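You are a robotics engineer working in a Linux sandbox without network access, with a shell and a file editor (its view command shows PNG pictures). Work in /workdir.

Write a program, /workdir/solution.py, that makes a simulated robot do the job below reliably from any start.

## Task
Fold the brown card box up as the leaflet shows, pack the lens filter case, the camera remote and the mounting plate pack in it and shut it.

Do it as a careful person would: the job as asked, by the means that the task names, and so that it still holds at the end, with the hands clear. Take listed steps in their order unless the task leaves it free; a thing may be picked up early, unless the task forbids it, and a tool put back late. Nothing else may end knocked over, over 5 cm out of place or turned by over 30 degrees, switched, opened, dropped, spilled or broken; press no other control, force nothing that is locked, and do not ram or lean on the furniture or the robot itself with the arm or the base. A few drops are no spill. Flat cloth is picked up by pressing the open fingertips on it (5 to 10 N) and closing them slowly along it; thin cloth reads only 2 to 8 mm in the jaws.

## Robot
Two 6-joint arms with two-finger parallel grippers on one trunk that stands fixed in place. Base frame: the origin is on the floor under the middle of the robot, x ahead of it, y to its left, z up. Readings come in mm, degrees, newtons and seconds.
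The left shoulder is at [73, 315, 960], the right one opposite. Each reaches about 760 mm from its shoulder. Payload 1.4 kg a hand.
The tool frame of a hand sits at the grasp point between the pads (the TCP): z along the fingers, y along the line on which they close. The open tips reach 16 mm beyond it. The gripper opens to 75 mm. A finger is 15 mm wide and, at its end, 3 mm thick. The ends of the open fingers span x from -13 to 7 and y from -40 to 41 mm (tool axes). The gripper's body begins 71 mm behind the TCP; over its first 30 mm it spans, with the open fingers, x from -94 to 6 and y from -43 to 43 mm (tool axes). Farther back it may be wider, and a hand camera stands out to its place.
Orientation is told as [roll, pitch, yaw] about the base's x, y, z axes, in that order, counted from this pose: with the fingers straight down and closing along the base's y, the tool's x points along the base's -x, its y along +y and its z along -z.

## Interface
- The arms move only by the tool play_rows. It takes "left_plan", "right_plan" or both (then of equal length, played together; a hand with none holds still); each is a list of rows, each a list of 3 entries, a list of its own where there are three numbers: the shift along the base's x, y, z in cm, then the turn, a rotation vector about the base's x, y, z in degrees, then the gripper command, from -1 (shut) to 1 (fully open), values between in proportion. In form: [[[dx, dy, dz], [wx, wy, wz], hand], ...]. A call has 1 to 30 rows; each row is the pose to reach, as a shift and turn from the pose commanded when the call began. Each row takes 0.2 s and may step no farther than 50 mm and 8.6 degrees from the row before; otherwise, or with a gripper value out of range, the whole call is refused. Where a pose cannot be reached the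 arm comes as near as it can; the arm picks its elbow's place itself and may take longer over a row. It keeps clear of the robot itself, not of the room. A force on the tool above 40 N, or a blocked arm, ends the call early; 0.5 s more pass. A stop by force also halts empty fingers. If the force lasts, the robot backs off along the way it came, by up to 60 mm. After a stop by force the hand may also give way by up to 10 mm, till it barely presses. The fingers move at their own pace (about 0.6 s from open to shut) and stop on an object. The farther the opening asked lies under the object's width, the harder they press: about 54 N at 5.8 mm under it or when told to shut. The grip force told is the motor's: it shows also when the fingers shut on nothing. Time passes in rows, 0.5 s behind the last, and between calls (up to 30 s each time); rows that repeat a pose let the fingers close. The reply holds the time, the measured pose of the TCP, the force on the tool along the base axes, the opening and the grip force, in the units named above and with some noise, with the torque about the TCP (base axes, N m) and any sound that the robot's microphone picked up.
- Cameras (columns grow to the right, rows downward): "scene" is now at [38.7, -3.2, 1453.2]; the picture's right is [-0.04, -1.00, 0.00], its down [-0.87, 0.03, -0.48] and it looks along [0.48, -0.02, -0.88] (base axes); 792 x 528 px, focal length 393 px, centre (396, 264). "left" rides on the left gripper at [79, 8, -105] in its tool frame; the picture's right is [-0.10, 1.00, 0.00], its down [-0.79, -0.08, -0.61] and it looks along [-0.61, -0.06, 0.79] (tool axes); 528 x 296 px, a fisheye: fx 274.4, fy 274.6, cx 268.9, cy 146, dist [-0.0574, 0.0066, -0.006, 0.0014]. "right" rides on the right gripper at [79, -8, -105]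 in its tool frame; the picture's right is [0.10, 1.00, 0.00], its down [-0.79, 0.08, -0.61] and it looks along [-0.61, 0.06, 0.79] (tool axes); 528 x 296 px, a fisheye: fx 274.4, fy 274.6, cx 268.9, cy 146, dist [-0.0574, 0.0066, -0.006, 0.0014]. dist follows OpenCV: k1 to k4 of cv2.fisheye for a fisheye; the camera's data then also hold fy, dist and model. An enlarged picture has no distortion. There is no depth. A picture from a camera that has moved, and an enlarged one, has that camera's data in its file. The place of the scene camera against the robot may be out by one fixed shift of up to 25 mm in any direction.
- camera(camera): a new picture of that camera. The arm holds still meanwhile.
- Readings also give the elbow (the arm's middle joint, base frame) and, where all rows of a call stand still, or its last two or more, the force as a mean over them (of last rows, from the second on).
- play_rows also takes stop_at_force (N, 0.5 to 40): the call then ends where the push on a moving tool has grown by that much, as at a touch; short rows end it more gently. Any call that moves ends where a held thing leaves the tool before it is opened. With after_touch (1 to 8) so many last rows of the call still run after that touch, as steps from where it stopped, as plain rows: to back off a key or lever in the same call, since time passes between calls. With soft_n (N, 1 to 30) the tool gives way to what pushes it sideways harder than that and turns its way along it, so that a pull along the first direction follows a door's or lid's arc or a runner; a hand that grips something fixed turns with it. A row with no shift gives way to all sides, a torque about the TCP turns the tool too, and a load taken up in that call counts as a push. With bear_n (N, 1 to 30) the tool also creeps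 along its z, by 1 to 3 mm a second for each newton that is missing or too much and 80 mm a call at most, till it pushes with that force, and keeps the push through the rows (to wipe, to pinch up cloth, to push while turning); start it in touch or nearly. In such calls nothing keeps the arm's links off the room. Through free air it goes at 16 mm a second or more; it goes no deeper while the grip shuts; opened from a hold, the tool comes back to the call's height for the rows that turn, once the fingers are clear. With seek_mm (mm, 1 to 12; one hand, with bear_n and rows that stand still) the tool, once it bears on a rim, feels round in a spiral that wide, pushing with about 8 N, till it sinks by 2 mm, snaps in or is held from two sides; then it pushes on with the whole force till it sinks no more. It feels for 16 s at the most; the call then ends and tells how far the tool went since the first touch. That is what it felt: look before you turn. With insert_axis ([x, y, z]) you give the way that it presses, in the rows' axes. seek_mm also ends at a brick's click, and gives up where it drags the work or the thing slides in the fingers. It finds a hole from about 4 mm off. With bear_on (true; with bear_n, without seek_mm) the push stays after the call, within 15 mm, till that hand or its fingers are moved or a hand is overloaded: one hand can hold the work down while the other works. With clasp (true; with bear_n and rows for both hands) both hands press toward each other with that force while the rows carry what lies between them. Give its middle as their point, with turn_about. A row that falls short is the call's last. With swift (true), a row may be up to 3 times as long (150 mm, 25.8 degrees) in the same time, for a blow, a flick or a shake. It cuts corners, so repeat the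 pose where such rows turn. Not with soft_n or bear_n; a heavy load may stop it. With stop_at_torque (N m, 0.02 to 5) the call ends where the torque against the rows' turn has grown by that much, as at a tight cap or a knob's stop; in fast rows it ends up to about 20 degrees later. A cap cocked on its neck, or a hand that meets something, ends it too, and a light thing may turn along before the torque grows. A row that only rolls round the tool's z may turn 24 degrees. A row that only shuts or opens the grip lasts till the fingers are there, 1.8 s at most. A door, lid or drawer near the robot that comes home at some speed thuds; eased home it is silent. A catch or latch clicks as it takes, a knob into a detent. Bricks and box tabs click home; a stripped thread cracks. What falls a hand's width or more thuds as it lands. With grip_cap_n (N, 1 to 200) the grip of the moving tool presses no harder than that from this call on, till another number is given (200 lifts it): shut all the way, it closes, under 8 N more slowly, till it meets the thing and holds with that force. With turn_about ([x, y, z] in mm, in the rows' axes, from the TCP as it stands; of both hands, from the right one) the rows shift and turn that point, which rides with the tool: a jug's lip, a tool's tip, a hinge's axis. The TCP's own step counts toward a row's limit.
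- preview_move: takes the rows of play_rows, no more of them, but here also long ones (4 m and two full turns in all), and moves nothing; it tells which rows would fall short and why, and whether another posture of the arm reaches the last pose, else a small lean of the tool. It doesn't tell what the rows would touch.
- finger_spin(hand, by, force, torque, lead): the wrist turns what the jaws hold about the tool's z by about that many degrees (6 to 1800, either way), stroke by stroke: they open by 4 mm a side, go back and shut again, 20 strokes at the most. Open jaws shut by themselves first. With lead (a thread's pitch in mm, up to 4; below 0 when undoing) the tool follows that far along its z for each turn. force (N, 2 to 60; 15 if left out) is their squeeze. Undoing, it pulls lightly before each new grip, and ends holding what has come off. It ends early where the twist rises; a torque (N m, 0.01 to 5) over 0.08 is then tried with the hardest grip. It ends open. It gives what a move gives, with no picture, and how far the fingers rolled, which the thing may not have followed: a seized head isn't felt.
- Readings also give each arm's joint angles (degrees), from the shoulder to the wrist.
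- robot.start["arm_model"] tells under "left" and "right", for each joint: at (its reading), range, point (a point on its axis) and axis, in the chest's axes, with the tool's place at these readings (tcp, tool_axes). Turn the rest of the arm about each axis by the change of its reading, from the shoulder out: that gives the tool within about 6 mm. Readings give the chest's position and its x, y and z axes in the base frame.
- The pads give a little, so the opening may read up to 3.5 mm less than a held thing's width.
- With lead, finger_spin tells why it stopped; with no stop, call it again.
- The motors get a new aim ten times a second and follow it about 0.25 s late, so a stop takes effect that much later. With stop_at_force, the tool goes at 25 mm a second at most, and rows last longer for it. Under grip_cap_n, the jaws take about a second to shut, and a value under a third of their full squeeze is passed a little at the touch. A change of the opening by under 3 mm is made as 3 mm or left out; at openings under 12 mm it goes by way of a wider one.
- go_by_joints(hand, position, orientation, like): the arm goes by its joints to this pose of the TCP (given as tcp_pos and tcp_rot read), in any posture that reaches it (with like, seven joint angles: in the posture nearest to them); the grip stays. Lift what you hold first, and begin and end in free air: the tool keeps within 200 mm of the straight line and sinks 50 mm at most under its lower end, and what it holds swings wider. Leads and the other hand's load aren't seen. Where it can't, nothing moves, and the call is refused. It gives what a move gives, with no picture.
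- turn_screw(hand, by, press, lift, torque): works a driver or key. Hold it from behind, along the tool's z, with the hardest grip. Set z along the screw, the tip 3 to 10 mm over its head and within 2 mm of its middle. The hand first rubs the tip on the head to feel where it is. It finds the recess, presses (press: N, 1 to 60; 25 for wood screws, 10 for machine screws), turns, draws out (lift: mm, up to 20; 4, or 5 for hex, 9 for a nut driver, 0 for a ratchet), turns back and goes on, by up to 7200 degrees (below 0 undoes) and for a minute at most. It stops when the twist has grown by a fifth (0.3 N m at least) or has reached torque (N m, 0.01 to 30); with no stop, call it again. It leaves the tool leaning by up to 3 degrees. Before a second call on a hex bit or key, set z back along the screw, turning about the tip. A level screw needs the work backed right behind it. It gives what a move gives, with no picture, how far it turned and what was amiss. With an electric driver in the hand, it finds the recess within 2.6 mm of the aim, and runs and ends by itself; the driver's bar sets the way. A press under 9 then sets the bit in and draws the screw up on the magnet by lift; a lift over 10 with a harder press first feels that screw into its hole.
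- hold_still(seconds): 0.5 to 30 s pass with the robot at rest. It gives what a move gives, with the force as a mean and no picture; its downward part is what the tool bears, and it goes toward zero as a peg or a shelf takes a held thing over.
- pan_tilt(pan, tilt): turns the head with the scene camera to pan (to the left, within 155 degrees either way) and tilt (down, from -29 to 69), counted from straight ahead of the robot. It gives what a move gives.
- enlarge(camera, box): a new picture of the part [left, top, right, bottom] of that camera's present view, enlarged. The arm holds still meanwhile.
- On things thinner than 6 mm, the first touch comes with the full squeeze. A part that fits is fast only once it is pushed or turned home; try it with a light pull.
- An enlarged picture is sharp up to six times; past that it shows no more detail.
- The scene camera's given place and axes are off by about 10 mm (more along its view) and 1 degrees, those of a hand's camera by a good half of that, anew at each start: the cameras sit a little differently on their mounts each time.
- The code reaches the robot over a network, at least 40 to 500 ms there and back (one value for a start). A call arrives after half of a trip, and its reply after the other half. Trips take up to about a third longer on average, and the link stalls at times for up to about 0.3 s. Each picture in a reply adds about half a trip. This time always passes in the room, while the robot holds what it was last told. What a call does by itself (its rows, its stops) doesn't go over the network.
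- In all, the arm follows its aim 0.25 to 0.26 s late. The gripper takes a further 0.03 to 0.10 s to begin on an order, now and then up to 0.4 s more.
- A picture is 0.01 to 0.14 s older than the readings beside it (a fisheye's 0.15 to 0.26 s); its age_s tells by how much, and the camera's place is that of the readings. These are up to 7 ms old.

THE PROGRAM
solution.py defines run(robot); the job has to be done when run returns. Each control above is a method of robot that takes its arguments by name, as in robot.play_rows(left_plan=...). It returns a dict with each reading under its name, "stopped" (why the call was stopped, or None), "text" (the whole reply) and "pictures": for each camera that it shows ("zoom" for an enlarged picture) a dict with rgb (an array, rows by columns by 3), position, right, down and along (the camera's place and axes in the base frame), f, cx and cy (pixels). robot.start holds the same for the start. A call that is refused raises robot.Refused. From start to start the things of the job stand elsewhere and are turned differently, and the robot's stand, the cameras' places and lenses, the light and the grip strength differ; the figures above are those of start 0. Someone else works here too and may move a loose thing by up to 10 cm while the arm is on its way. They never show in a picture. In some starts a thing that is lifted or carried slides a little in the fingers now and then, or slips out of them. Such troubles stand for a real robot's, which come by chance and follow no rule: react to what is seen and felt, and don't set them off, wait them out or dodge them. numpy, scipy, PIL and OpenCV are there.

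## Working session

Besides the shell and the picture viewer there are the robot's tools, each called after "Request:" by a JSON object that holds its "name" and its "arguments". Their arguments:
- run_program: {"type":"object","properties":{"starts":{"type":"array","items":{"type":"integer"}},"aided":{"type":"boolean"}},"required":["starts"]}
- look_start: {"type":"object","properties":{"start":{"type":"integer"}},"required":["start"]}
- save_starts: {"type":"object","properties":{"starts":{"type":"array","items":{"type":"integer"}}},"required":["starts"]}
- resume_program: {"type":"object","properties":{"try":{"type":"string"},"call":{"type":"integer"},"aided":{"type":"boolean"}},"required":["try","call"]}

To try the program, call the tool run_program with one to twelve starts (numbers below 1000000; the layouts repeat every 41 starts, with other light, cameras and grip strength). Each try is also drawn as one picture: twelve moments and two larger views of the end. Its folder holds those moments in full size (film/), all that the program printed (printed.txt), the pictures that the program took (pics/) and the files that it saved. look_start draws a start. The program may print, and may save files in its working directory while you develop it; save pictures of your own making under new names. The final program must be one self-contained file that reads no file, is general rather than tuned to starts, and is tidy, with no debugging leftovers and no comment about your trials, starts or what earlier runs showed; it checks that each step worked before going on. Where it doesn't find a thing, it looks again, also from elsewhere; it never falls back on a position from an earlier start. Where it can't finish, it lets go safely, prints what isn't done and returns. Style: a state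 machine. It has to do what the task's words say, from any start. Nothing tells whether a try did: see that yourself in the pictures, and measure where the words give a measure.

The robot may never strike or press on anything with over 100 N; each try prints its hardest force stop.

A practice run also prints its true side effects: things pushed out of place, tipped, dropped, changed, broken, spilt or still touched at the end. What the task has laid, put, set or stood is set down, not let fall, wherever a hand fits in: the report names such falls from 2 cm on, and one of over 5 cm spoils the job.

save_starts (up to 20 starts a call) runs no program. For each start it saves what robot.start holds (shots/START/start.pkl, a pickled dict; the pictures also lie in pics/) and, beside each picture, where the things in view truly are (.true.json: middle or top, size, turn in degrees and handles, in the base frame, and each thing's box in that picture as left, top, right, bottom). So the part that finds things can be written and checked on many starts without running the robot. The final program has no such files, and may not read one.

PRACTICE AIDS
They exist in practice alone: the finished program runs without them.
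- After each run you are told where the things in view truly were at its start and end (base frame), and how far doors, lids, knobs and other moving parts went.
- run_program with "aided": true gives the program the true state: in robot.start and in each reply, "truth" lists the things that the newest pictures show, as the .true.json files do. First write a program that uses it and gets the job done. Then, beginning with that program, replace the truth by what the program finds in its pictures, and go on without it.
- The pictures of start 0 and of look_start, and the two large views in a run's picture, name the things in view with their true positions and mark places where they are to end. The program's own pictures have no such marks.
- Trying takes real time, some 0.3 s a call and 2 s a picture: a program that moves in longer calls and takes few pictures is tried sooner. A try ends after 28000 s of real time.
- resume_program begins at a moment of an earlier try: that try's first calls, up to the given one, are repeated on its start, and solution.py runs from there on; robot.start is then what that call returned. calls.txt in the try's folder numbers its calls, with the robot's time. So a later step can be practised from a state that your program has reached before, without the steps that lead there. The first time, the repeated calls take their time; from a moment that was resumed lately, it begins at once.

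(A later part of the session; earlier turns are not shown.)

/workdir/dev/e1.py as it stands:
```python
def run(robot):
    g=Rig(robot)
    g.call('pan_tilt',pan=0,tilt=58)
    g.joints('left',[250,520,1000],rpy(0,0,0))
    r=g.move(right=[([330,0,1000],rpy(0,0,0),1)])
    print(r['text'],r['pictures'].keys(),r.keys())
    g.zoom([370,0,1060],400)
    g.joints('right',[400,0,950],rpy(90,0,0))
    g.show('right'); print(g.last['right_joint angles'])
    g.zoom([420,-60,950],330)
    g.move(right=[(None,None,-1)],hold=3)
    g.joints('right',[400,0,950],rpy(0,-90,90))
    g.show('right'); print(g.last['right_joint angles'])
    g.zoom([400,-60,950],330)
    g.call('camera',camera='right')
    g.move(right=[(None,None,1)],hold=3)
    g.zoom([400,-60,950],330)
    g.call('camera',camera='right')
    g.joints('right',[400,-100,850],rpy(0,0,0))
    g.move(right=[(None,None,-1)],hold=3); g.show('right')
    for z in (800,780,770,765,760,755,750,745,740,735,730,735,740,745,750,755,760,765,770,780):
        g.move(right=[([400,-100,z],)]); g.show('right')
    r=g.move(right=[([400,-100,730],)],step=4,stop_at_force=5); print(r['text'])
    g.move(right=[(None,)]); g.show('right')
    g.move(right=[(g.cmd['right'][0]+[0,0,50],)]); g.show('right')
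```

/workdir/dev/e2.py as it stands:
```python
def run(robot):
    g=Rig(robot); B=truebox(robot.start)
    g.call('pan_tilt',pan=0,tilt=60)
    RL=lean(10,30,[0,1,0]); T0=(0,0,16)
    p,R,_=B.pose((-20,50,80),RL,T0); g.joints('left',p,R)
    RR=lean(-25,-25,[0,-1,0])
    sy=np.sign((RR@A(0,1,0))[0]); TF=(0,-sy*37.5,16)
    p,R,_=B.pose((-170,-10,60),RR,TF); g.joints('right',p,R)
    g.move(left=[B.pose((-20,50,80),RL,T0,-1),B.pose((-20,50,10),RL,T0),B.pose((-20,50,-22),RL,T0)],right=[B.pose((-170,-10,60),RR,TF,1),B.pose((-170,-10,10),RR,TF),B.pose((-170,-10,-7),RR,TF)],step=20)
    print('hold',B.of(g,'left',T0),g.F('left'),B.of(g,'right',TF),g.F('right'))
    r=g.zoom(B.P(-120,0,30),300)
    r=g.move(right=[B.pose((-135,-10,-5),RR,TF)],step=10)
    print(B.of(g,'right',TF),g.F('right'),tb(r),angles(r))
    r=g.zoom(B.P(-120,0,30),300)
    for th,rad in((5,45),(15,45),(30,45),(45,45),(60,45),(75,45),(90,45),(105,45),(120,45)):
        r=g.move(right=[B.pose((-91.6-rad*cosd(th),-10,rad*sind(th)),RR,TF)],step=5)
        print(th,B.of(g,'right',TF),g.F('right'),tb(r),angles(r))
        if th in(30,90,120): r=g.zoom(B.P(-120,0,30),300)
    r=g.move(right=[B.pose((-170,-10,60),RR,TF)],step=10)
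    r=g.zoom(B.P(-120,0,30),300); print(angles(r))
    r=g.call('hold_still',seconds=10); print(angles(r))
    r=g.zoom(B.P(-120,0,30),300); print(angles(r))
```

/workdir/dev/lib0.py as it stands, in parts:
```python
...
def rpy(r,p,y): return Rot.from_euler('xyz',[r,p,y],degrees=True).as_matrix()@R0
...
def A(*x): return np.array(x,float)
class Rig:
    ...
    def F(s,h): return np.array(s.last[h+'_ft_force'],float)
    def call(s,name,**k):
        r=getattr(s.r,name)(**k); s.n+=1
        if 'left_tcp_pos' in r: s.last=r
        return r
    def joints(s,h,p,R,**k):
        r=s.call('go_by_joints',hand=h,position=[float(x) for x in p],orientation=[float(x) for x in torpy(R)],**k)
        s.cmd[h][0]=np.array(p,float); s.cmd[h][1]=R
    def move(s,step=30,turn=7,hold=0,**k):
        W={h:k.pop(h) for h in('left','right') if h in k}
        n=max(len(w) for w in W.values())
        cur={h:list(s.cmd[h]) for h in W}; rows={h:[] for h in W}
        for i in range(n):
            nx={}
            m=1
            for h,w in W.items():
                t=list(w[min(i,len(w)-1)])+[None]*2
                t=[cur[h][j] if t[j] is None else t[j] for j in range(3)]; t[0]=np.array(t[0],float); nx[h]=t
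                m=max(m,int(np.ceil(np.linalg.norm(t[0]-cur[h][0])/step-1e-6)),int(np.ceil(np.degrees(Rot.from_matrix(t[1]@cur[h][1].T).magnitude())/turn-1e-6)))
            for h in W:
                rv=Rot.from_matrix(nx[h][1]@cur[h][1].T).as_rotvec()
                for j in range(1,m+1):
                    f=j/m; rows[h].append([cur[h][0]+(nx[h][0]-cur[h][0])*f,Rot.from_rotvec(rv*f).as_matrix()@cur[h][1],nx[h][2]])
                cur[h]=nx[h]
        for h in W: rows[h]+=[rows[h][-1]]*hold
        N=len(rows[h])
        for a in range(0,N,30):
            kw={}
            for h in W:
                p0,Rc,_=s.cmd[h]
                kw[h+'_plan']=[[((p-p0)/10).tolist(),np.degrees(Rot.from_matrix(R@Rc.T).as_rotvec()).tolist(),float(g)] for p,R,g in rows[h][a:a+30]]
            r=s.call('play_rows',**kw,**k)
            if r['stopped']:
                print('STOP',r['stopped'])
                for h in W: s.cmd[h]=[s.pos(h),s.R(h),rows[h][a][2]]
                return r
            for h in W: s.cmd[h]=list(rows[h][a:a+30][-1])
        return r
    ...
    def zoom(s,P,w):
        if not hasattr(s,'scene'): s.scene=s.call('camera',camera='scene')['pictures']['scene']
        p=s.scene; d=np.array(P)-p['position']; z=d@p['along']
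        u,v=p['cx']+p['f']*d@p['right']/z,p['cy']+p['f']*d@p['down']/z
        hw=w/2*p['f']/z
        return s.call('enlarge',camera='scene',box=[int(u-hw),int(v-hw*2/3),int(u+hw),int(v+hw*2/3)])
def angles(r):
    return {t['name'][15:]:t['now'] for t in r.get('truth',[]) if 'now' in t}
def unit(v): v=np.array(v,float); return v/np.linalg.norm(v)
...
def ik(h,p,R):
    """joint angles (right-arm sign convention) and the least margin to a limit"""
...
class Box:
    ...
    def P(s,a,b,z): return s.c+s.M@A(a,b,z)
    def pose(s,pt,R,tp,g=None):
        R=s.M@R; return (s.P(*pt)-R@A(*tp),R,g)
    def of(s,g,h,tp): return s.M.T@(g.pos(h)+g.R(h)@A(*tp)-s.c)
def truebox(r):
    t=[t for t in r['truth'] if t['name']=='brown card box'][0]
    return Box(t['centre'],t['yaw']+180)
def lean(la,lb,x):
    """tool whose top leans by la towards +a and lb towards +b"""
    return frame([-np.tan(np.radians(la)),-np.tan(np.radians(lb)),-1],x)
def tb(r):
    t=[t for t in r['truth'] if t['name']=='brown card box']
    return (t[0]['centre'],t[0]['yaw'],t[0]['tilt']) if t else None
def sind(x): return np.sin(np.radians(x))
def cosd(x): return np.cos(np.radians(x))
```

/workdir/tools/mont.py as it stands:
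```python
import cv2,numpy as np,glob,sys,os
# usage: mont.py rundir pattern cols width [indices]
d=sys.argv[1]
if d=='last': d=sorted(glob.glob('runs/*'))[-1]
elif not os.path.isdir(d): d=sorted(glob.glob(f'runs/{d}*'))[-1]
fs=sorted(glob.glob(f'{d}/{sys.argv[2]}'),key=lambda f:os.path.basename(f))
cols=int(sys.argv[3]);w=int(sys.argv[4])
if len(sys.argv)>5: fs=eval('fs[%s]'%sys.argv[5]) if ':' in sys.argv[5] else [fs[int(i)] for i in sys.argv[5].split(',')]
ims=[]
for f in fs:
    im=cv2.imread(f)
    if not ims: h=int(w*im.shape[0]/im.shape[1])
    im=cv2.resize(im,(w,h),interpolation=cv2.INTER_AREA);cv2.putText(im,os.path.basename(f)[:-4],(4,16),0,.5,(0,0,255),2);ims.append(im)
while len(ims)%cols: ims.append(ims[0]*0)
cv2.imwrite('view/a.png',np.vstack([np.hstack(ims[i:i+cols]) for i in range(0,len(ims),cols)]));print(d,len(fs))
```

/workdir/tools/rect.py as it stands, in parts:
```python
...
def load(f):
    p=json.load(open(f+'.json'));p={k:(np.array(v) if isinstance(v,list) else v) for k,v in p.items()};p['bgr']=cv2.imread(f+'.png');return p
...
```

```bash
cd /workdir; python3 - <<'E'
s=open('dev/lib0.py').read()
s=s.replace("""        if 'left_tcp_pos' in r: s.last=r
""","""        if 'left_tcp_pos' in r: s.last=r
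        for l in r['text'].split('\\n'):
            if not l.startswith(('clock','left_','right_','chest','head pan','taken')) and 'joints allow' not in l and 'times; it has' not in l: print('  !',s.n,l[:260])
""")
s=s.replace("""            if r['stopped']:
                print('STOP',r['stopped'])
""","""            if r['stopped']:
""")
s=s.replace("""    return {t['name'][15:]:t['now'] for t in r.get('truth',[]) if 'now' in t}""",
"""    return ' '.join(''.join(w[0] for w in t['name'][15:].split())+'=%.0f'%t['now'] for t in sorted(r.get('truth',[]),key=lambda t:t['name']) if 'now' in t and abs(t['now'])>.5)""")
open('dev/lib0.py','w').write(s)
s=open('dev/e2.py').read()
s=s[:s.index("    r=g.zoom(B.P(-120,0,30),300)")]+"    g.call('pan_tilt',pan=0,tilt=55);g.call('camera',camera='scene')\n"
open('dev/e2b.py','w').write(s)
E
cat dev/lib0.py dev/e2b.py > solution.py
```

```text
(no output)
```

Request:
{"name": "run_program", "arguments": {"starts": [24], "aided": true}}

```text
start 24: the program ran to its end; ended at 7 s after 6 calls; force stops 0; side effects: none; picture: runs/007_start24/film.png
truly, at the start (base frame, mm): brown card box middle [399.0, 17.0, 741.0], turned -170.0 degrees; lens filter case middle [528.0, 400.0, 748.0], turned 23.0 degrees; brown card box inside top [399.0, 15.0, 743.0], turned -170.0 degrees; camera remote middle [360.0, 359.0, 748.0], turned -141.0 degrees; mounting plate pack middle [495.0, -473.0, 748.0], turned 7.0 degrees; brown card box inner wall middle [367.0, 201.0, 741.0], turned to -0.0 degrees (shut 90.0, open 0.0); brown card box right back ear middle [299.0, -119.0, 741.0], turned to 0.0 degrees (shut 90.0, open 0.0); brown card box wall top middle [372.0, 169.0, 741.0], turned to -0.0 degrees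 (shut 90.0, open 0.0); brown card box front wall middle [378.0, 137.0, 741.0], turned to -0.0 degrees (shut 90.0, open 0.0); brown card box right side middle [279.0, -4.0, 741.0], turned to 0.0 degrees (shut 90.0, open 0.0); brown card box back wall middle [419.0, -102.0, 741.0], turned to -0.0 degrees (shut 90.0, open 0.0); brown card box right front ear middle [259.0, 112.0, 741.0], turned to -0.0 degrees (shut 90.0, open 0.0); brown card box right lid wing middle [331.0, -239.0, 741.0], turned to 0.0 degrees (shut 90.0, open 0.0); brown card box left front ear middle [498.0, 154.0, 741.0], turned to -0.0 degrees (shut 90.0, open 0.0); brown card box lid middle [439.0, -217.0, 741.0], turned to 0.0 degrees (shut 90.0, open 0.0); brown card box left back ear middle [538.0, -78.0, 741.0], turned to 0.0 degrees (shut 90.0, open 0.0)
truly, at the end (base frame, mm): brown card box middle [399.0, 17.0, 741.0], turned -170.0 degrees; lens filter case middle [528.0, 400.0, 748.0], turned 23.0 degrees; brown card box inside top [399.0, 15.0, 743.0], turned -170.0 degrees; camera remote middle [360.0, 359.0, 748.0], turned -141.0 degrees; mounting plate pack middle [495.0, -473.0, 748.0], turned 7.0 degrees; brown card box right side middle [279.0, -4.0, 741.0], turned to 0.0 degrees (shut 90.0, open 0.0); brown card box front wall middle [378.0, 137.0, 741.0], turned to -0.0 degrees (shut 90.0, open 0.0); brown card box wall top middle [372.0, 169.0, 741.0], turned to -0.0 degrees (shut 90.0, open 0.0); brown card box right back ear middle [299.0, -119.0, 741.0], turned to 0.0 degrees (shut 90.0, open 0.0); brown card box right front ear middle [259.0, 112.0, 741.0], turned to -0.0 degrees (shut 90.0, open 0.0); brown card box inner wall middle [367.0, 201.0, 741.0], turned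 to -0.0 degrees (shut 90.0, open 0.0); brown card box left side middle [518.0, 38.0, 741.0], turned to 0.0 degrees (shut 90.0, open 0.0); brown card box left front ear middle [498.0, 154.0, 741.0], turned to -0.0 degrees (shut 90.0, open 0.0); brown card box back wall middle [419.0, -102.0, 741.0], turned to -0.0 degrees (shut 90.0, open 0.0); brown card box left back ear middle [538.0, -78.0, 741.0], turned to 0.0 degrees (shut 90.0, open 0.0); brown card box right lid wing middle [331.0, -239.0, 741.0], turned to 0.0 degrees (shut 90.0, open 0.0)
truly, parts that move: brown card box inner wall turns from 90 (shut) to 0 (open) degrees: -0 at the start, -0 to -0 on the way, -0 at the end; brown card box right back ear turns from 90 (shut) to 0 (open) degrees: 0 at the start, 0 to 0 on the way, 0 at the end; brown card box wall top turns from 90 (shut) to 0 (open) degrees: -0 at the start, -0 to -0 on the way, -0 at the end; brown card box front wall turns from 90 (shut) to 0 (open) degrees: -0 at the start, -0 to -0 on the way, -0 at the end; brown card box right side turns from 90 (shut) to 0 (open) degrees: 0 at the start, 0 to 0 on the way, 0 at the end; brown card box back wall turns from 90 (shut) to 0 (open) degrees: -0 at the start, -0 to -0 on the way, -0 at the end; brown card box right front ear turns from 90 (shut) to 0 (open) degrees: -0 at the start, -0 to -0 on the way, -0 at the end; brown card box right lid wing turns from 90 (shut) to 0 (open) degrees: 0 at the start, 0 to 0 on the way, 0 at the end
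  ! 4 right hand out of reach, approached as far as the arm can: row 3 (row 3: the arm would meet the robot's body; short by 9.0 mm and 0.0 degrees)
hold [-18.5  49.9  48.3] [-0.2 -0.3  0.8] [-170.1   -8.5   45.8] [0.6 0.  1.4]
```

```bash
cd /workdir; python3 - <<'E'
s=open('dev/lib0.py').read()
s=s.replace("""            if r['stopped']:
""","""            if r['stopped'] or 'out of reach' in r['text']:
""")
open('dev/lib0.py','w').write(s)
s=open('dev/e2.py').read()
s=s.replace("RR=lean(-25,-25,[0,-1,0])","RR=lean(-15,-30,[0,-1,0])").replace("g.zoom(B.P(-120,0,30),300)","g.call('camera',camera='right')")
s=s.replace("    g.move(left=[B.pose((-20,50,80)","""    for la,lb in((0,0),(-15,0),(-15,-30),(-30,-30),(-15,-50),(0,-50)):
        out=[]
        for x in range(160,330,15):
            R=lean(la,lb,[0,-1,0]); p=A(x,0,740)-R@A(0,0,16)
            p0,Rc,_=g.cmd['right']
            t=robot.preview_move(right_plan=[[((p-p0)/10).tolist(),np.degrees(Rot.from_matrix(R@Rc.T).as_rotvec()).tolist(),1]])['text']
            if 'body' not in t: break
        print(la,lb,x,t[:100])
    g.move(left=[B.pose((-20,50,80)""")
open('dev/e2.py','w').write(s)
E
cat dev/lib0.py dev/e2.py > solution.py
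```

```text
(no output)
```

Request:
{"name": "run_program", "arguments": {"starts": [23], "aided": true}}

```text
start 23: the program ran to its end; ended at 67 s after 67 calls; force stops 0; side effects: gear box is still touched; picture: runs/008_start23/film.png
truly, at the start (base frame, mm): brown card box middle [440.0, 11.0, 741.0], turned 177.0 degrees; lens filter case middle [490.0, 355.0, 748.0], turned -106.0 degrees; brown card box inside top [439.0, 9.0, 743.0], turned 177.0 degrees; camera remote middle [646.0, 381.0, 748.0], turned 22.0 degrees; mounting plate pack middle [405.0, -450.0, 748.0], turned 142.0 degrees; brown card box right back ear middle [313.0, -101.0, 741.0], turned to 0.0 degrees (shut 90.0, open 0.0); brown card box right lid wing middle [317.0, -225.0, 741.0], turned to 0.0 degrees (shut 90.0, open 0.0); brown card box back wall middle [433.0, -110.0, 741.0], turned to -0.0 degrees (shut 90.0, open 0.0); brown card box right side middle [319.0, 17.0, 741.0], turned to -0.0 degrees (shut 90.0, open 0.0); brown card box lid middle [428.0, -226.0, 741.0], turned to 0.0 degrees (shut 90.0, open 0.0); brown card box left back ear middle [554.0, -113.0, 741.0], turned to 0.0 degrees (shut 90.0, open 0.0); brown card box right front ear middle [325.0, 134.0, 741.0], turned to -0.0 degrees (shut 90.0, open 0.0); brown card box lid flap middle [422.0, -337.0, 741.0], turned to 0.0 degrees (shut 90.0, open 0.0); brown card box left lid wing middle [537.0, -236.0, 741.0], turned to 0.0 degrees (shut 90.0, open 0.0); brown card box left side middle [561.0, 5.0, 741.0], turned to 0.0 degrees (shut 90.0, open 0.0); brown card box front wall middle [446.0, 132.0, 741.0], turned to -0.0 degrees (shut 90.0, open 0.0)
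truly, at the end (base frame, mm): brown card box middle [440.0, 10.0, 741.0], turned 177.0 degrees; lens filter case middle [490.0, 355.0, 748.0], turned -106.0 degrees; brown card box inside top [440.0, 9.0, 743.0], turned 177.0 degrees; camera remote middle [646.0, 381.0, 748.0], turned 22.0 degrees; brown card box front wall middle [446.0, 132.0, 741.0], turned to 0.0 degrees (shut 90.0, open 0.0); brown card box right side middle [319.0, 17.0, 742.0], turned to 0.0 degrees (shut 90.0, open 0.0); brown card box wall top middle [448.0, 164.0, 742.0], turned to -0.0 degrees (shut 90.0, open 0.0); brown card box right front ear middle [325.0, 134.0, 742.0], turned to 0.0 degrees (shut 90.0, open 0.0); brown card box inner wall middle [450.0, 197.0, 742.0], turned to -0.0 degrees (shut 90.0, open 0.0); brown card box right back ear middle [313.0, -101.0, 742.0], turned to 0.0 degrees (shut 90.0, open 0.0); brown card box left side middle [561.0, 4.0, 741.0], turned to 0.0 degrees (shut 90.0, open 0.0); brown card box left front ear middle [567.0, 122.0, 742.0], turned to 0.0 degrees (shut 90.0, open 0.0); brown card box back wall middle [434.0, -111.0, 741.0], turned to 0.0 degrees (shut 90.0, open 0.0); brown card box left back ear middle [555.0, -113.0, 742.0], turned to 0.0 degrees (shut 90.0, open 0.0); brown card box right lid wing middle [318.0, -225.0, 741.0], turned to 0.0 degrees (shut 90.0, open 0.0); brown card box lid middle [428.0, -227.0, 742.0], turned to -0.0 degrees (shut 90.0, open 0.0)
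truly, parts that move: brown card box right back ear turns from 90 (shut) to 0 (open) degrees: 0 at the start, 0 to 0 on the way, 0 at the end; brown card box right lid wing turns from 90 (shut) to 0 (open) degrees: 0 at the start, 0 to 0 on the way, 0 at the end; brown card box back wall turns from 90 (shut) to 0 (open) degrees: -0 at the start, -0 to -0 on the way, 0 at the end; brown card box right side turns from 90 (shut) to 0 (open) degrees: -0 at the start, -0 to -0 on the way, 0 at the end; brown card box lid turns from 90 (shut) to 0 (open) degrees: 0 at the start, 0 to 0 on the way, -0 at the end; brown card box left back ear turns from 90 (shut) to 0 (open) degrees: 0 at the start, 0 to 0 on the way, 0 at the end; brown card box right front ear turns from 90 (shut) to 0 (open) degrees: -0 at the start, -0 to -0 on the way, 0 at the end; brown card box lid flap turns from 90 (shut) to 0 (open) degrees: 0 at the start, 0 to 0 on the way, 0 at the end
0 0 235 every row is in reach
-15 0 250 every row is in reach
-15 -30 265 every row is in reach
-30 -30 280 every row is in reach
-15 -50 265 every row is in reach
0 -50 235 every row is in reach
hold [-19.5  48.3   6.7] [-1.6  2.5 12.5] [-169.7   -9.1   -0.8] [-2.5 -3.4  6.7]
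[-167.9   -9.4   -0.2] [-8.2 -3.   9.3] ([440.0, 11.0, 741.0], 177.0, 0) 
5 [-147.7  -14.2    1. ] [-0.5 -0.8 -0.6] ([440.0, 11.0, 741.0], 177.0, 0) 
15 [-139.6  -10.1    7.9] [ 1.   2.2 -1.5] ([440.0, 11.0, 741.0], 177.0, 0) 
30 [-133.9  -10.4   18.7] [-0.4  0.6 -0.9] ([440.0, 11.0, 741.0], 177.0, 0) 
45 [-125.6  -11.1   27.8] [ 0.1 -0.2 -1.8] ([440.0, 11.0, 741.0], 177.0, 0) 
60 [-117.   -11.9   34.8] [-0.9 -0.4 -0.8] ([440.0, 11.0, 741.0], 177.0, 0) 
75 [-105.5  -11.1   42.2] [-1.1  0.3 -0.8] ([440.0, 11.0, 741.0], 177.0, 0) 
90 [-93.  -10.7  45.3] [-1.  -1.2  0.4] ([440.0, 10.0, 741.0], 177.0, 0) 
105 [-88.7 -12.1  45.8] [-5.4 -3.1  2.5] ([440.0, 10.0, 741.0], 177.0, 0) 
120 [-86.2 -12.7  44.1] [-7.4 -3.6  4.5] ([440.0, 11.0, 741.0], 177.0, 0)
```

```bash
cd /workdir; head -12 $(ls -d runs/* | tail -1)/printed.txt | cut -c1-250; python3 tools/mont.py last 'pics/*right.png' 3 480 1:7
```

```text
0 0 235 every row is in reach
-15 0 250 every row is in reach
-15 -30 265 every row is in reach
-30 -30 280 every row is in reach
-15 -50 265 every row is in reach
0 -50 235 every row is in reach
hold [-19.5  48.3   6.7] [-1.6  2.5 12.5] [-169.7   -9.1   -0.8] [-2.5 -3.4  6.7]
[-167.9   -9.4   -0.2] [-8.2 -3.   9.3] ([440.0, 11.0, 741.0], 177.0, 0) 
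5 [-147.7  -14.2    1. ] [-0.5 -0.8 -0.6] ([440.0, 11.0, 741.0], 177.0, 0) 
15 [-139.6  -10.1    7.9] [ 1.   2.2 -1.5] ([440.0, 11.0, 741.0], 177.0, 0) 
30 [-133.9  -10.4   18.7] [-0.4  0.6 -0.9] ([440.0, 11.0, 741.0], 177.0, 0) 
45 [-125.6  -11.1   27.8] [ 0.1 -0.2 -1.8] ([440.0, 11.0, 741.0], 177.0, 0) 
runs/008_start23 6
```

View /workdir/view/a.png

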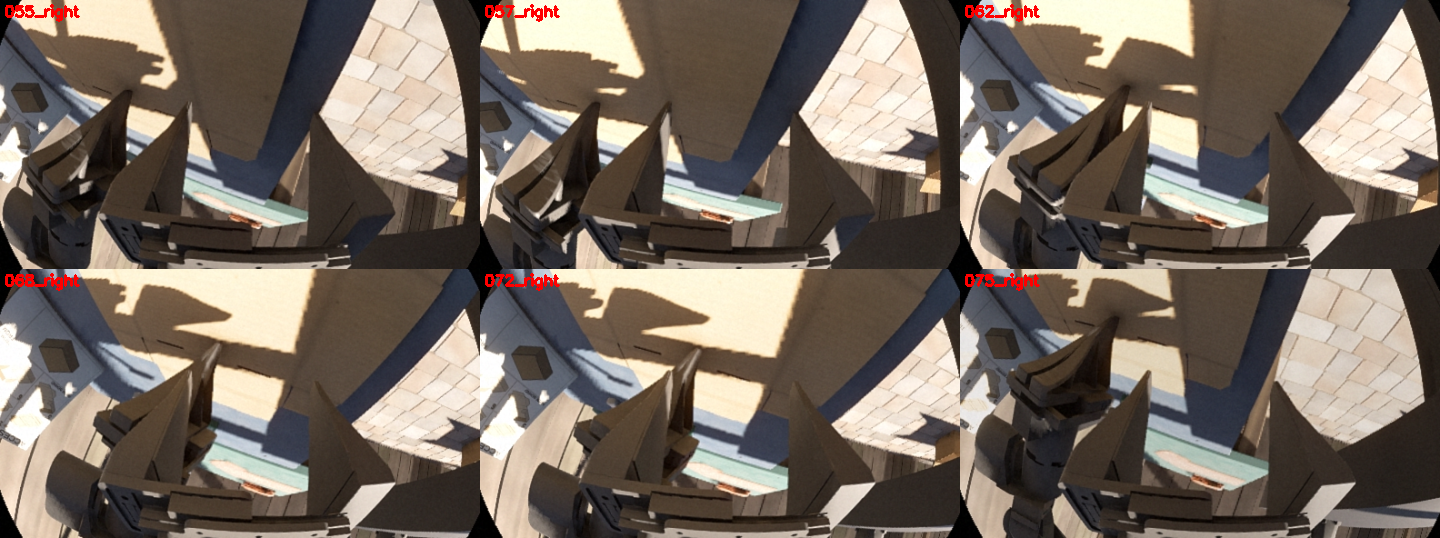

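```bash
cd /workdir; cat > dev/e2.py <<'E'
def run(robot):
    g=Rig(robot); B=truebox(robot.start)
    RL=lean(0,40,[0,1,0]); T0=(0,0,16)
    H=(10,70)
    p,R,_=B.pose((*H,80),RL,T0); g.joints('left',p,R)
    RR=lean(-20,-30,[0,-1,0])
    sy=np.sign((RR@A(0,1,0))[0]); TF=(0,-sy*37.5,16); b=-20
    p,R,_=B.pose((-165,b,60),RR,TF); g.joints('right',p,R)
    g.move(left=[B.pose((*H,80),RL,T0,-1),B.pose((*H,10),RL,T0),B.pose((*H,-22),RL,T0)],right=[B.pose((-165,b,60),RR,TF,1),B.pose((-165,b,10),RR,TF),B.pose((-165,b,-5),RR,TF)],step=20)
    print('hold',B.of(g,'left',T0),g.F('left'),B.of(g,'right',TF),g.F('right'))
    r=g.call('camera',camera='right')
    r=g.move(right=[B.pose((-135,b,-3),RR,TF)],step=10)
    print(B.of(g,'right',TF),g.F('right'),tb(r),angles(r))
    r=g.call('camera',camera='right')
    for th,rad in((7,45),(15,45),(30,45),(45,45),(60,45),(75,45),(90,45),(105,45),(120,45)):
        r=g.move(right=[B.pose((-91.6-rad*cosd(th),b,rad*sind(th)),RR,TF)],step=5)
        print(th,B.of(g,'right',TF),g.F('right'),tb(r),angles(r))
        if th in(30,90,120): r=g.call('camera',camera='right')
    r=g.move(right=[B.pose((-170,b,60),RR,TF)],step=10)
    r=g.call('camera',camera='right'); print(angles(r))
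    r=g.call('hold_still',seconds=10); print(angles(r))
E
cat dev/lib0.py dev/e2.py > solution.py
```

```text
(no output)
```

Request:
{"name": "run_program", "arguments": {"starts": [36], "aided": true}}

```text
start 36: the program ran to its end; ended at 31 s after 21 calls; force stops 0; side effects: gear box is still touched; picture: runs/009_start36/film.png
truly, at the start (base frame, mm): brown card box middle [486.0, 35.0, 741.0], turned -176.0 degrees; lens filter case middle [496.0, 339.0, 748.0], turned 142.0 degrees; brown card box inside top [486.0, 33.0, 743.0], turned -176.0 degrees; camera remote middle [614.0, 335.0, 748.0], turned 13.0 degrees; mounting plate pack middle [561.0, -392.0, 748.0], turned 38.0 degrees; brown card box right back ear middle [373.0, -90.0, 741.0], turned to 0.0 degrees (shut 90.0, open 0.0); brown card box right side middle [365.0, 27.0, 741.0], turned to -0.0 degrees (shut 90.0, open 0.0); brown card box right lid wing middle [392.0, -213.0, 741.0], turned to 0.0 degrees (shut 90.0, open 0.0); brown card box back wall middle [494.0, -86.0, 741.0], turned to -0.0 degrees (shut 90.0, open 0.0); brown card box right front ear middle [358.0, 145.0, 741.0], turned to -0.0 degrees (shut 90.0, open 0.0); brown card box lid middle [502.0, -202.0, 741.0], turned to 0.0 degrees (shut 90.0, open 0.0); brown card box front wall middle [479.0, 156.0, 741.0], turned to -0.0 degrees (shut 90.0, open 0.0); brown card box lid flap middle [509.0, -313.0, 741.0], turned to 0.0 degrees (shut 90.0, open 0.0); brown card box wall top middle [476.0, 189.0, 741.0], turned to -0.0 degrees (shut 90.0, open 0.0); brown card box inner wall middle [474.0, 221.0, 741.0], turned to -0.0 degrees (shut 90.0, open 0.0); brown card box left back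 ear middle [615.0, -75.0, 741.0], turned to 0.0 degrees (shut 90.0, open 0.0)
truly, at the end (base frame, mm): brown card box middle [489.0, 32.0, 741.0], turned -177.0 degrees; lens filter case middle [496.0, 339.0, 748.0], turned 142.0 degrees; brown card box inside top [490.0, 30.0, 743.0], turned -177.0 degrees; camera remote middle [614.0, 335.0, 748.0], turned 13.0 degrees; mounting plate pack middle [561.0, -392.0, 748.0], turned 38.0 degrees; brown card box front wall middle [482.0, 153.0, 742.0], turned to 0.0 degrees (shut 90.0, open 0.0); brown card box wall top middle [480.0, 186.0, 742.0], turned to -0.0 degrees (shut 90.0, open 0.0); brown card box right side middle [369.0, 25.0, 742.0], turned to 0.1 degrees (shut 90.0, open 0.0); brown card box inner wall middle [479.0, 218.0, 742.0], turned to -0.0 degrees (shut 90.0, open 0.0); brown card box left front ear middle [603.0, 157.0, 742.0], turned to 0.0 degrees (shut 90.0, open 0.0); brown card box right back ear middle [376.0, -92.0, 742.0], turned to 0.1 degrees (shut 90.0, open 0.0); brown card box right front ear middle [362.0, 142.0, 742.0], turned to 0.0 degrees (shut 90.0, open 0.0); brown card box left side middle [610.0, 39.0, 742.0], turned to 0.0 degrees (shut 90.0, open 0.0); brown card box back wall middle [497.0, -89.0, 741.0], turned to 0.0 degrees (shut 90.0, open 0.0); brown card box right lid wing middle [394.0, -215.0, 742.0], turned to 0.0 degrees (shut 90.0, open 0.0); brown card box left back ear middle [617.0, -78.0, 742.0], turned to 0.0 degrees (shut 90.0, open 0.0)
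truly, parts that move: brown card box right back ear turns from 90 (shut) to 0 (open) degrees: 0 at the start, 0 to 0.1 on the way, 0.1 at the end; brown card box right side turns from 90 (shut) to 0 (open) degrees: -0 at the start, -0 to 0.1 on the way, 0.1 at the end; brown card box right lid wing turns from 90 (shut) to 0 (open) degrees: 0 at the start, 0 to 0 on the way, 0 at the end; brown card box back wall turns from 90 (shut) to 0 (open) degrees: -0 at the start, -0 to -0 on the way, 0 at the end; brown card box right front ear turns from 90 (shut) to 0 (open) degrees: -0 at the start, -0 to -0 on the way, 0 at the end; brown card box lid turns from 90 (shut) to 0 (open) degrees: 0 at the start, 0 to 0 on the way, -0 at the end; brown card box front wall turns from 90 (shut) to 0 (open) degrees: -0 at the start, -0 to -0 on the way, 0 at the end; brown card box lid flap turns from 90 (shut) to 0 (open) degrees: 0 at the start, 0 to 0 on the way, 0 at the end
hold [14.  64.3  5.8] [-6.6  3.7 12.4] [-163.5  -20.4    4.9] [-1.8 -4.   8.7]
[-160.3  -22.2    4.6] [-8.  -4.6 11.5] ([489.0, 33.0, 741.0], -177.0, 0) 
7 [-160.5  -22.3    5.4] [-5.1 -2.5  8.9] ([489.0, 33.0, 741.0], -177.0, 0) 
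15 [-145.8  -21.     9.8] [ 0.3 -0.1  0.1] ([489.0, 32.0, 741.0], -177.0, 0) 
30 [-134.1  -19.7   18.6] [ 1.2  0.4 -2. ] ([489.0, 32.0, 741.0], -177.0, 0) 
45 [-126.6  -20.1   28.1] [ 0.8  0.9 -1.9] ([489.0, 32.0, 741.0], -177.0, 0) 
60 [-115.2  -21.3   36.4] [ 0.2 -0.1 -0.6] ([489.0, 32.0, 741.0], -177.0, 0) 
75 [-102.7  -19.7   45.3] [-1.5  0.9  0.5] ([489.0, 32.0, 741.0], -177.0, 0) 
90 [-92.3 -19.3  46.5] [-1.  -1.4 -0.2] ([489.0, 32.0, 741.0], -177.0, 0) 
105 [-81.  -19.6  45.2] [-2.5 -3.2  0.8] ([489.0, 32.0, 741.0], -177.0, 0) 
120 [-69.5 -19.7  40.8] [-2.  -1.1  0.8] ([489.0, 32.0, 741.0], -177.0, 0)
```

```bash
cd /workdir; python3 tools/mont.py last 'pics/*right.png' 3 480 1:7
```

```text
runs/009_start36 6
```

View /workdir/view/a.png

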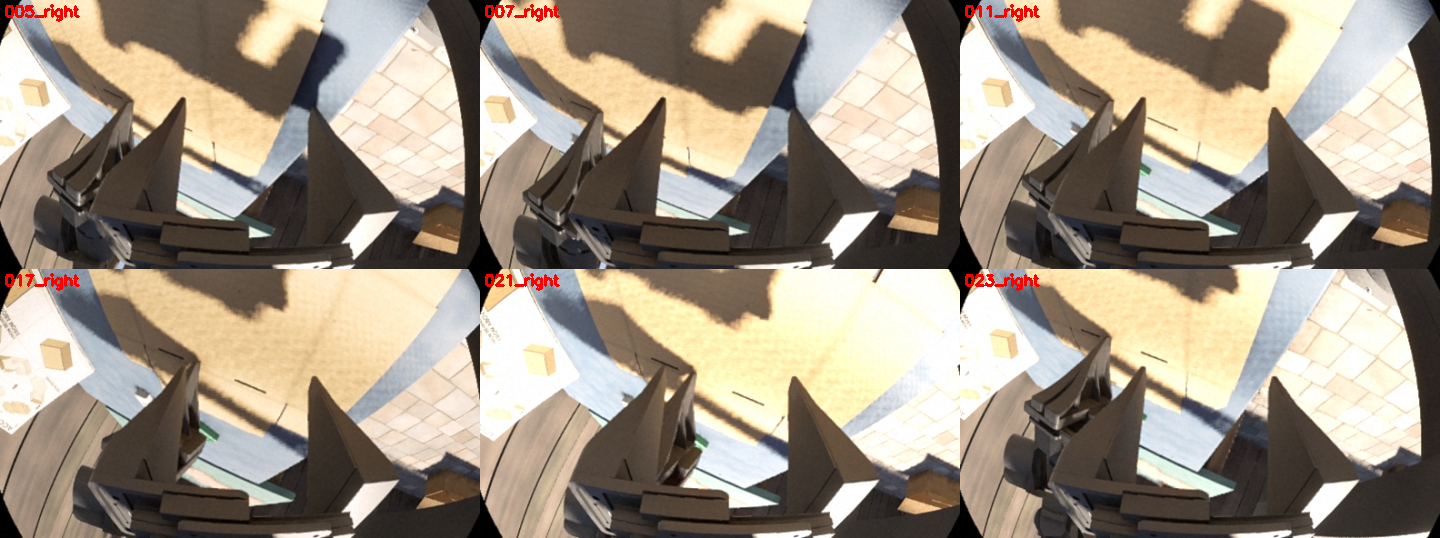

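```bash
cd /workdir; cat > dev/e3.py <<'E'
def run(robot):
    g=Rig(robot); log=[]; T0=A(0,0,16)
    g.joints('left',[250,520,1000],rpy(0,0,0))
    def rec(): 
        r=g.last; log.append((g.cmd['right'][0].copy(),g.cmd['right'][1].copy(),{k[6:]:v for k,v in r.items() if k.startswith('right_')}))
    for P,R in(([320,-400,740],rpy(0,0,0)),([310,-120,740],lean(-15,-30,[0,-1,0])),([500,-480,740],lean(-20,0,[-1,0,0]))):
        p=A(*P)-R@T0
        g.joints('right',p+[0,0,80],R); g.move(right=[(p+[0,0,80],R,-1)]); rec()
        for d in ((0,0,40),(0,0,20),(0,0,0),(0,0,-10),(0,0,-20),(8,0,-20),(-8,0,-20),(0,8,-20),(0,-8,-20),(0,0,-20),(0,0,-10),(0,0,-3),(20,0,-3),(0,0,-3),(0,20,-3),(0,0,-3),(0,0,20),(0,0,80)):
            g.move(right=[(p+d,)],step=10); rec()
    pickle.dump(log,open('log.pkl','wb'))
E
cat dev/lib0.py dev/e3.py > solution.py
```

```text
(no output)
```

Request:
{"name": "run_program", "arguments": {"starts": [6]}}

```text
start 6: the program ran to its end; ended at 79 s after 61 calls; force stops 1, the hardest at 40 N; side effects: none; picture: runs/010_start6/film.png
truly, at the start (base frame, mm): brown card box middle [336.0, 125.0, 741.0], turned 177.0 degrees; lens filter case middle [558.0, 462.0, 748.0], turned -160.0 degrees; brown card box inside top [336.0, 124.0, 743.0], turned 177.0 degrees; camera remote middle [575.0, 281.0, 748.0], turned -9.0 degrees; mounting plate pack middle [239.0, -440.0, 748.0], turned 27.0 degrees; brown card box back wall middle [330.0, 4.0, 741.0], turned to -0.0 degrees (shut 90.0, open 0.0); brown card box lid middle [324.0, -112.0, 741.0], turned to 0.0 degrees (shut 90.0, open 0.0); brown card box right lid wing middle [213.0, -110.0, 741.0], turned to 0.0 degrees (shut 90.0, open 0.0); brown card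 box right back ear middle [209.0, 14.0, 741.0], turned to 0.0 degrees (shut 90.0, open 0.0); brown card box wall top middle [344.0, 279.0, 741.0], turned to -0.0 degrees (shut 90.0, open 0.0); brown card box inner wall middle [345.0, 312.0, 741.0], turned to -0.0 degrees (shut 90.0, open 0.0); brown card box front wall middle [342.0, 246.0, 741.0], turned to -0.0 degrees (shut 90.0, open 0.0); brown card box right front ear middle [221.0, 249.0, 741.0], turned to -0.0 degrees (shut 90.0, open 0.0); brown card box left lid wing middle [433.0, -121.0, 741.0], turned to 0.0 degrees (shut 90.0, open 0.0); brown card box lid flap middle [318.0, -223.0, 741.0], turned to 0.0 degrees (shut 90.0, open 0.0); brown card box left back ear middle [451.0, 2.0, 741.0], turned to 0.0 degrees (shut 90.0, open 0.0)
truly, at the end (base frame, mm): brown card box middle [359.0, 145.0, 741.0], turned 177.0 degrees; lens filter case middle [558.0, 462.0, 748.0], turned -160.0 degrees; brown card box inside top [359.0, 143.0, 743.0], turned 177.0 degrees; camera remote middle [575.0, 281.0, 748.0], turned -9.0 degrees; mounting plate pack middle [239.0, -440.0, 748.0], turned 27.0 degrees; brown card box lid flap middle [342.0, -203.0, 742.0], turned to 0.2 degrees (shut 90.0, open 0.0); brown card box inner wall middle [368.0, 331.0, 742.0], turned to -0.0 degrees (shut 90.0, open 0.0); brown card box wall top middle [367.0, 299.0, 742.0], turned to 0.0 degrees (shut 90.0, open 0.0); brown card box right front ear middle [244.0, 269.0, 742.0], turned to 0.1 degrees (shut 90.0, open 0.0); brown card box front wall middle [365.0, 266.0, 742.0], turned to 0.0 degrees (shut 90.0, open 0.0); brown card box left lid wing middle [457.0, -101.0, 742.0], turned to 0.1 degrees (shut 90.0, open 0.0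); brown card box lid middle [347.0, -92.0, 741.0], turned to -0.0 degrees (shut 90.0, open 0.0); folding leaflet middle [671.0, -79.0, 873.0], turned -107.0 degrees; brown card box left front ear middle [486.0, 257.0, 742.0], turned to 0.0 degrees (shut 90.0, open 0.0)
truly, parts that move: brown card box back wall turns from 90 (shut) to 0 (open) degrees: -0 at the start, -0 to -0 on the way, -0 at the end; brown card box lid turns from 90 (shut) to 0 (open) degrees: 0 at the start, 0 to 0 on the way, -0 at the end; brown card box right lid wing turns from 90 (shut) to 0 (open) degrees: 0 at the start, 0 to 0.2 on the way, 0.2 at the end; brown card box right back ear turns from 90 (shut) to 0 (open) degrees: 0 at the start, 0 to 0 on the way, 0 at the end; brown card box wall top turns from 90 (shut) to 0 (open) degrees: -0 at the start, -0 to -0 on the way, 0 at the end; brown card box inner wall turns from 90 (shut) to 0 (open) degrees: -0 at the start, -0 to -0 on the way, -0 at the end; brown card box front wall turns from 90 (shut) to 0 (open) degrees: -0 at the start, -0 to -0 on the way, 0 at the end; brown card box right front ear turns from 90 (shut) to 0 (open) degrees: -0 at the start, -0 to 0.1 on the way, 0.1 at the end
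  ! 28 stops so far: 1, the hardest at 40 N
  ! 28 stopped in row 1 (right hand): the force on the tool passed its limit at 40 N (the readings are from after the stop); the commanded pose is now the measured one
  ! 29 stops so far: 1, the hardest at 40 N
  ! 30 stops so far: 1, the hardest at 40 N
  ! 31 stops so far: 1, the hardest at 40 N
  ! 32 stops so far: 1, the hardest at 40 N
  ! 33 stops so far: 1, the hardest at 40 N
  ! 34 stops so far: 1, the hardest at 40 N
  ! 35 stops so far: 1, the hardest at 40 N
  ! 36 stops so far: 1, the hardest at 40 N
  ! 37 stops so far: 1, the hardest at 40 N
  ! 38 stops so far: 1, the hardest at 40 N
  ! 39 stops so far: 1, the hardest at 40 N
  ! 40 stops so far: 1, the hardest at 40 N
  ! 41 stops so far: 1, the hardest at 40 N
  ! 42 stops so far: 1, the hardest at 40 N
  ! 43 stops so far: 1, the hardest at 40 N
  ! 44 stops so far: 1, the hardest at 40 N
  ! 45 stops so far: 1, the hardest at 40 N
  ! 46 stops so far: 1, the hardest at 40 N
  ! 47 stops so far: 1, the hardest at 40 N
  ! 48 stops so far: 1, the hardest at 40 N
  ! 49 stops so far: 1, the hardest at 40 N
  ! 50 stops so far: 1, the hardest at 40 N
  ! 51 stops so far: 1, the hardest at 40 N
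  ! 52 stops so far: 1, the hardest at 40 N
  ! 53 stops so far: 1, the hardest at 40 N
  ! 54 stops so far: 1, the hardest at 40 N
  ! 55 stops so far: 1, the hardest at 40 N
  ! 56 stops so far: 1, the hardest at 40 N
  ! 57 stops so far: 1, the hardest at 40 N
  ! 58 stops so far: 1, the hardest at 40 N
  ! 59 stops so far: 1, the hardest at 40 N
  ! 60 stops so far: 1, the hardest at 40 N
  ! 61 stops so far: 1, the hardest at 40 N
```

```bash
cd /workdir; ls runs/010*; cat > /tmp/t.py <<'E'
exec(open('dev/lib0.py').read())
import glob
log=pickle.load(open(glob.glob('runs/010*/**/log.pkl',recursive=True)[0],'rb'))
np.set_printoptions(precision=1)
for p,R,r in log[:38]:
    q=ik('right',p,R)[0]; m=A(*r['joint angles'])[[0,1,3,4,5,6]]; m[4]=90-m[4]
    print((A(*r['tcp_pos'])-p),np.degrees(Rot.from_matrix(rpy(*r['tcp_rot'])@R.T).as_rotvec()),'dq',m-q,'F',r['ft_force'],r['ft_torque'])
E
python3 /tmp/t.py
```

```text
calls.txt
film
film.png
log.pkl
pics
printed.txt
solution.py
[-0.7 -0.8 -0.6] [-0.6  0.2  0. ] dq [ 0.1  0.   0.1 -0.1 -0.6  0.1] F [-0.1, 0.6, -0.6] [-0.03, -0.02, -0.01]
[ 1.1 -1.4  2.3] [-0.6 -0.1 -0. ] dq [ 0.1 -0.3 -0.2  0.3 -0.6  0.1] F [-0.1, 0.6, 0.5] [-0.02, 0.01, 0.0]
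[-0.1 -1.1  2.4] [-0.6  0.   0. ] dq [ 0.1 -0.5  0.1  0.2 -0.6  0.1] F [-0.5, -0.1, 1.9] [-0.05, 0.03, -0.03]
[ 1.3 -1.5  1.9] [-0.6 -0.   0.1] dq [ 0.1 -0.2 -0.3  0.4 -0.6  0.1] F [-1.1, -0.2, 0.9] [-0.05, 0.05, 0.01]
[ 1.8 -1.4  8.8] [-0.6 -0.   0.1] dq [ 0.2 -1.4 -0.5  1.7 -0.6  0.1] F [-0.3, 0.2, 8.3] [0.02, -0.06, -0.02]
[ 1.6 -1.4 18. ] [-0.6 -0.   0.1] dq [ 0.2 -3.1 -0.7  3.5 -0.6  0.1] F [-1.7, 1.4, 15.7] [-0.01, -0.07, 0.02]
[-5.6 -0.9 18.1] [-0.1  1.7  0. ] dq [-0.1 -2.7 -0.7  5.1 -0.6 -0.1] F [-2.5, 1.2, 14.6] [0.03, -0.1, 0.0]
[ 9.1 -2.2 18.3] [-0.9 -0.8 -0. ] dq [ 0.5 -2.7 -1.8  3.4 -0.6  0.6] F [2.5, 0.8, 15.3] [0.02, -0.09, 0.01]
[ 2.  -7.5 18.2] [-1.5 -0.1 -0. ] dq [-0.5 -3.  -1.   3.4 -1.4 -0.5] F [-2.6, -0.4, 12.8] [0.01, -0.07, 0.0]
[ 1.5  4.8 18.3] [0.3 0.6 0.1] dq [ 0.9 -2.7 -1.1  4.5  0.1  0.8] F [-1.0, 2.9, 15.9] [-0.02, -0.11, 0.03]
[ 2.1 -1.2 18.4] [ 0.1  0.4 -0. ] dq [ 0.  -2.6 -1.6  4.6 -0.1  0. ] F [1.5, -0.6, 14.4] [0.05, -0.03, 0.02]
[ 1.7 -1.7  9.1] [ 0.   0.4 -0.1] dq [-0.1 -1.  -1.3  2.7 -0.1  0. ] F [2.1, 0.0, 7.3] [0.02, 0.01, -0.05]
[ 1.9 -0.9  2.5] [-0.1  0.1  0. ] dq [ 0.  -0.  -0.7  0.9 -0.1  0. ] F [0.7, -0.7, 3.9] [0.02, -0.01, 0.02]
[-15.4   0.5   2.1] [ 0.1  3.4 -0.1] dq [-0.3 -0.1  0.4  2.9 -0.9 -0.1] F [-4.1, -0.7, 5.3] [0.02, 0.22, 0.02]
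[ 3.1 -1.7  2.5] [-0.8  0.1  0. ] dq [ 0.3  0.1 -0.8  0.8 -0.8  0.2] F [3.3, 0.2, 5.4] [-0.04, 0.02, -0.01]
[  3.4 -10.3   2.7] [-2.  -0.3 -0. ] dq [-0.7 -0.1 -0.8  0.1 -1.9 -0.8] F [1.0, -2.5, 1.9] [0.0, 0.02, 0.02]
[1.2 1.2 2.4] [ 0.  -0.5  0. ] dq [ 0.2 -0.6  0.2 -0.   0.1  0.3] F [-0.2, 0.5, 0.2] [0.02, 0.02, 0.0]
[-1.3  1.7 -2.4] [ 0.2  0.3 -0.1] dq [ 0.1  0.4  0.2 -0.2  0.1  0.2] F [0.6, 1.4, -1.3] [-0.03, 0.0, 0.01]
[-0.5  1.7 -2.6] [ 0.2  0.4 -0. ] dq [ 0.2  0.5  0.  -0.1  0.1  0.2] F [-0.1, -0.3, -1.4] [0.02, -0.03, 0.01]
[ 0.7 -0.2 -0.4] [-0.2  0.  -0.1] dq [-0.   0.3 -0.1 -0.  -0.2  0. ] F [1.3, 0.8, -0.6] [-0.01, 0.02, -0.02]
[0.7 0.2 2.1] [-0.  -0.4  0.2] dq [ 0.1 -0.5  0.1  0.2 -0.2 -0.2] F [-1.0, 0.0, 1.5] [-0.03, 0.02, -0.01]
[0.1 0.8 1.9] [-0.  -0.4  0.3] dq [ 0.3 -0.4  0.1  0.  -0.2 -0.1] F [-0.2, -1.6, 1.7] [-0.02, 0.02, 0.02]
[4.3 2.7 9.5] [ 0.7 -1.4  0. ] dq [ 0.1 -2.1  0.1  0.6 -0.2  0. ] F [-3.9, -3.7, 14.7] [-0.11, 0.07, 0.02]
[13.1  8.7 18.9] [ 2.4 -3.5  0.1] dq [-0.  -3.4 -0.  -0.8  0.2 -0.1] F [-5.2, -3.9, 16.4] [-0.11, 0.13, -0.04]
[0. 0. 0.] [0. 0. 0.] dq [ 0.  -0.   0.   0.  -0.   0.1] F [-0.9, 0.5, 0.8] [0.01, -0.04, 0.0]
[23.8 18.9 28.8] [ 4.5 -6.5  1. ] dq [ 0.2 -3.3 -0.5 -4.   0.9 -0.3] F [-5.4, -1.7, 15.0] [-0.01, 0.07, -0.01]
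[34.4 19.9 29.4] [ 4.7 -8.5  0.8] dq [-0.4 -2.  -1.4 -5.9  0.2 -1.3] F [1.3, 0.0, 6.4] [0.04, -0.03, 0.02]
[29.8 15.9 29.1] [ 4.4 -8.4  0.4] dq [-0.4 -2.2 -0.2 -6.7 -0.3 -1.3] F [-2.1, -3.1, 11.5] [0.0, -0.08, 0.02]
[30.9 26.2 29.1] [ 5.3 -8.3  1.9] dq [ 0.8 -1.6 -1.4 -6.8  0.9 -0.6] F [0.8, 2.2, 5.9] [0.06, -0.02, 0.0]
[29.5 20.3 29. ] [ 5.  -8.3  1.2] dq [ 0.  -1.9 -0.5 -6.7  0.6 -1.2] F [-1.4, -2.3, 9.1] [0.04, -0.01, 0.03]
[23.9 16.6 20.4] [ 3.9 -6.5  1.2] dq [-0.1 -0.7 -0.8 -5.8  0.7 -1.2] F [2.7, 1.0, 1.7] [0.06, -0.07, 0.04]
[17.6 12.3 13.7] [ 2.8 -4.7  1.1] dq [-0.1 -0.2 -0.6 -4.2  0.7 -1.1] F [2.1, 0.7, 0.7] [0.05, -0.03, 0.02]
[ 6.6 12.  12.7] [ 3.  -2.8  1.4] dq [ 0.4 -1.3  0.4 -3.   1.5  0. ] F [-4.1, -1.2, 8.9] [0.02, -0.02, 0.0]
[19.3 12.2 13.8] [ 2.6 -4.7  0.7] dq [-0.1 -0.1 -1.  -4.   0.2 -0.8] F [2.7, 0.7, 1.6] [0.05, -0.04, 0.04]
[18.4  1.4 13.2] [ 0.7 -4.8 -1.3] dq [-0.5 -1.2 -0.1 -2.9 -2.3 -0.8] F [0.8, -3.4, 5.3] [0.0, -0.07, 0.03]
[17.4 15.4 14. ] [ 2.6 -4.6  0.8] dq [ 0.7 -0.2 -1.1 -3.8 -0.1 -0.2] F [3.1, 1.5, 1.7] [0.03, -0.04, 0.0]
[-1.   2.1 -1.3] [-0.2  0.2  0.4] dq [ 0.4  0.4 -0.3  0.1 -0.1  0. ] F [1.0, 0.0, -0.8] [0.04, -0.05, 0.06]
[-6.4 -4.1 -5. ] [-0.6  0.9  0.1] dq [ 0.  -0.2  1.1  0.3  0.  -0.2] F [-0.2, 1.9, -2.7] [0.04, -0.02, -0.04]
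```

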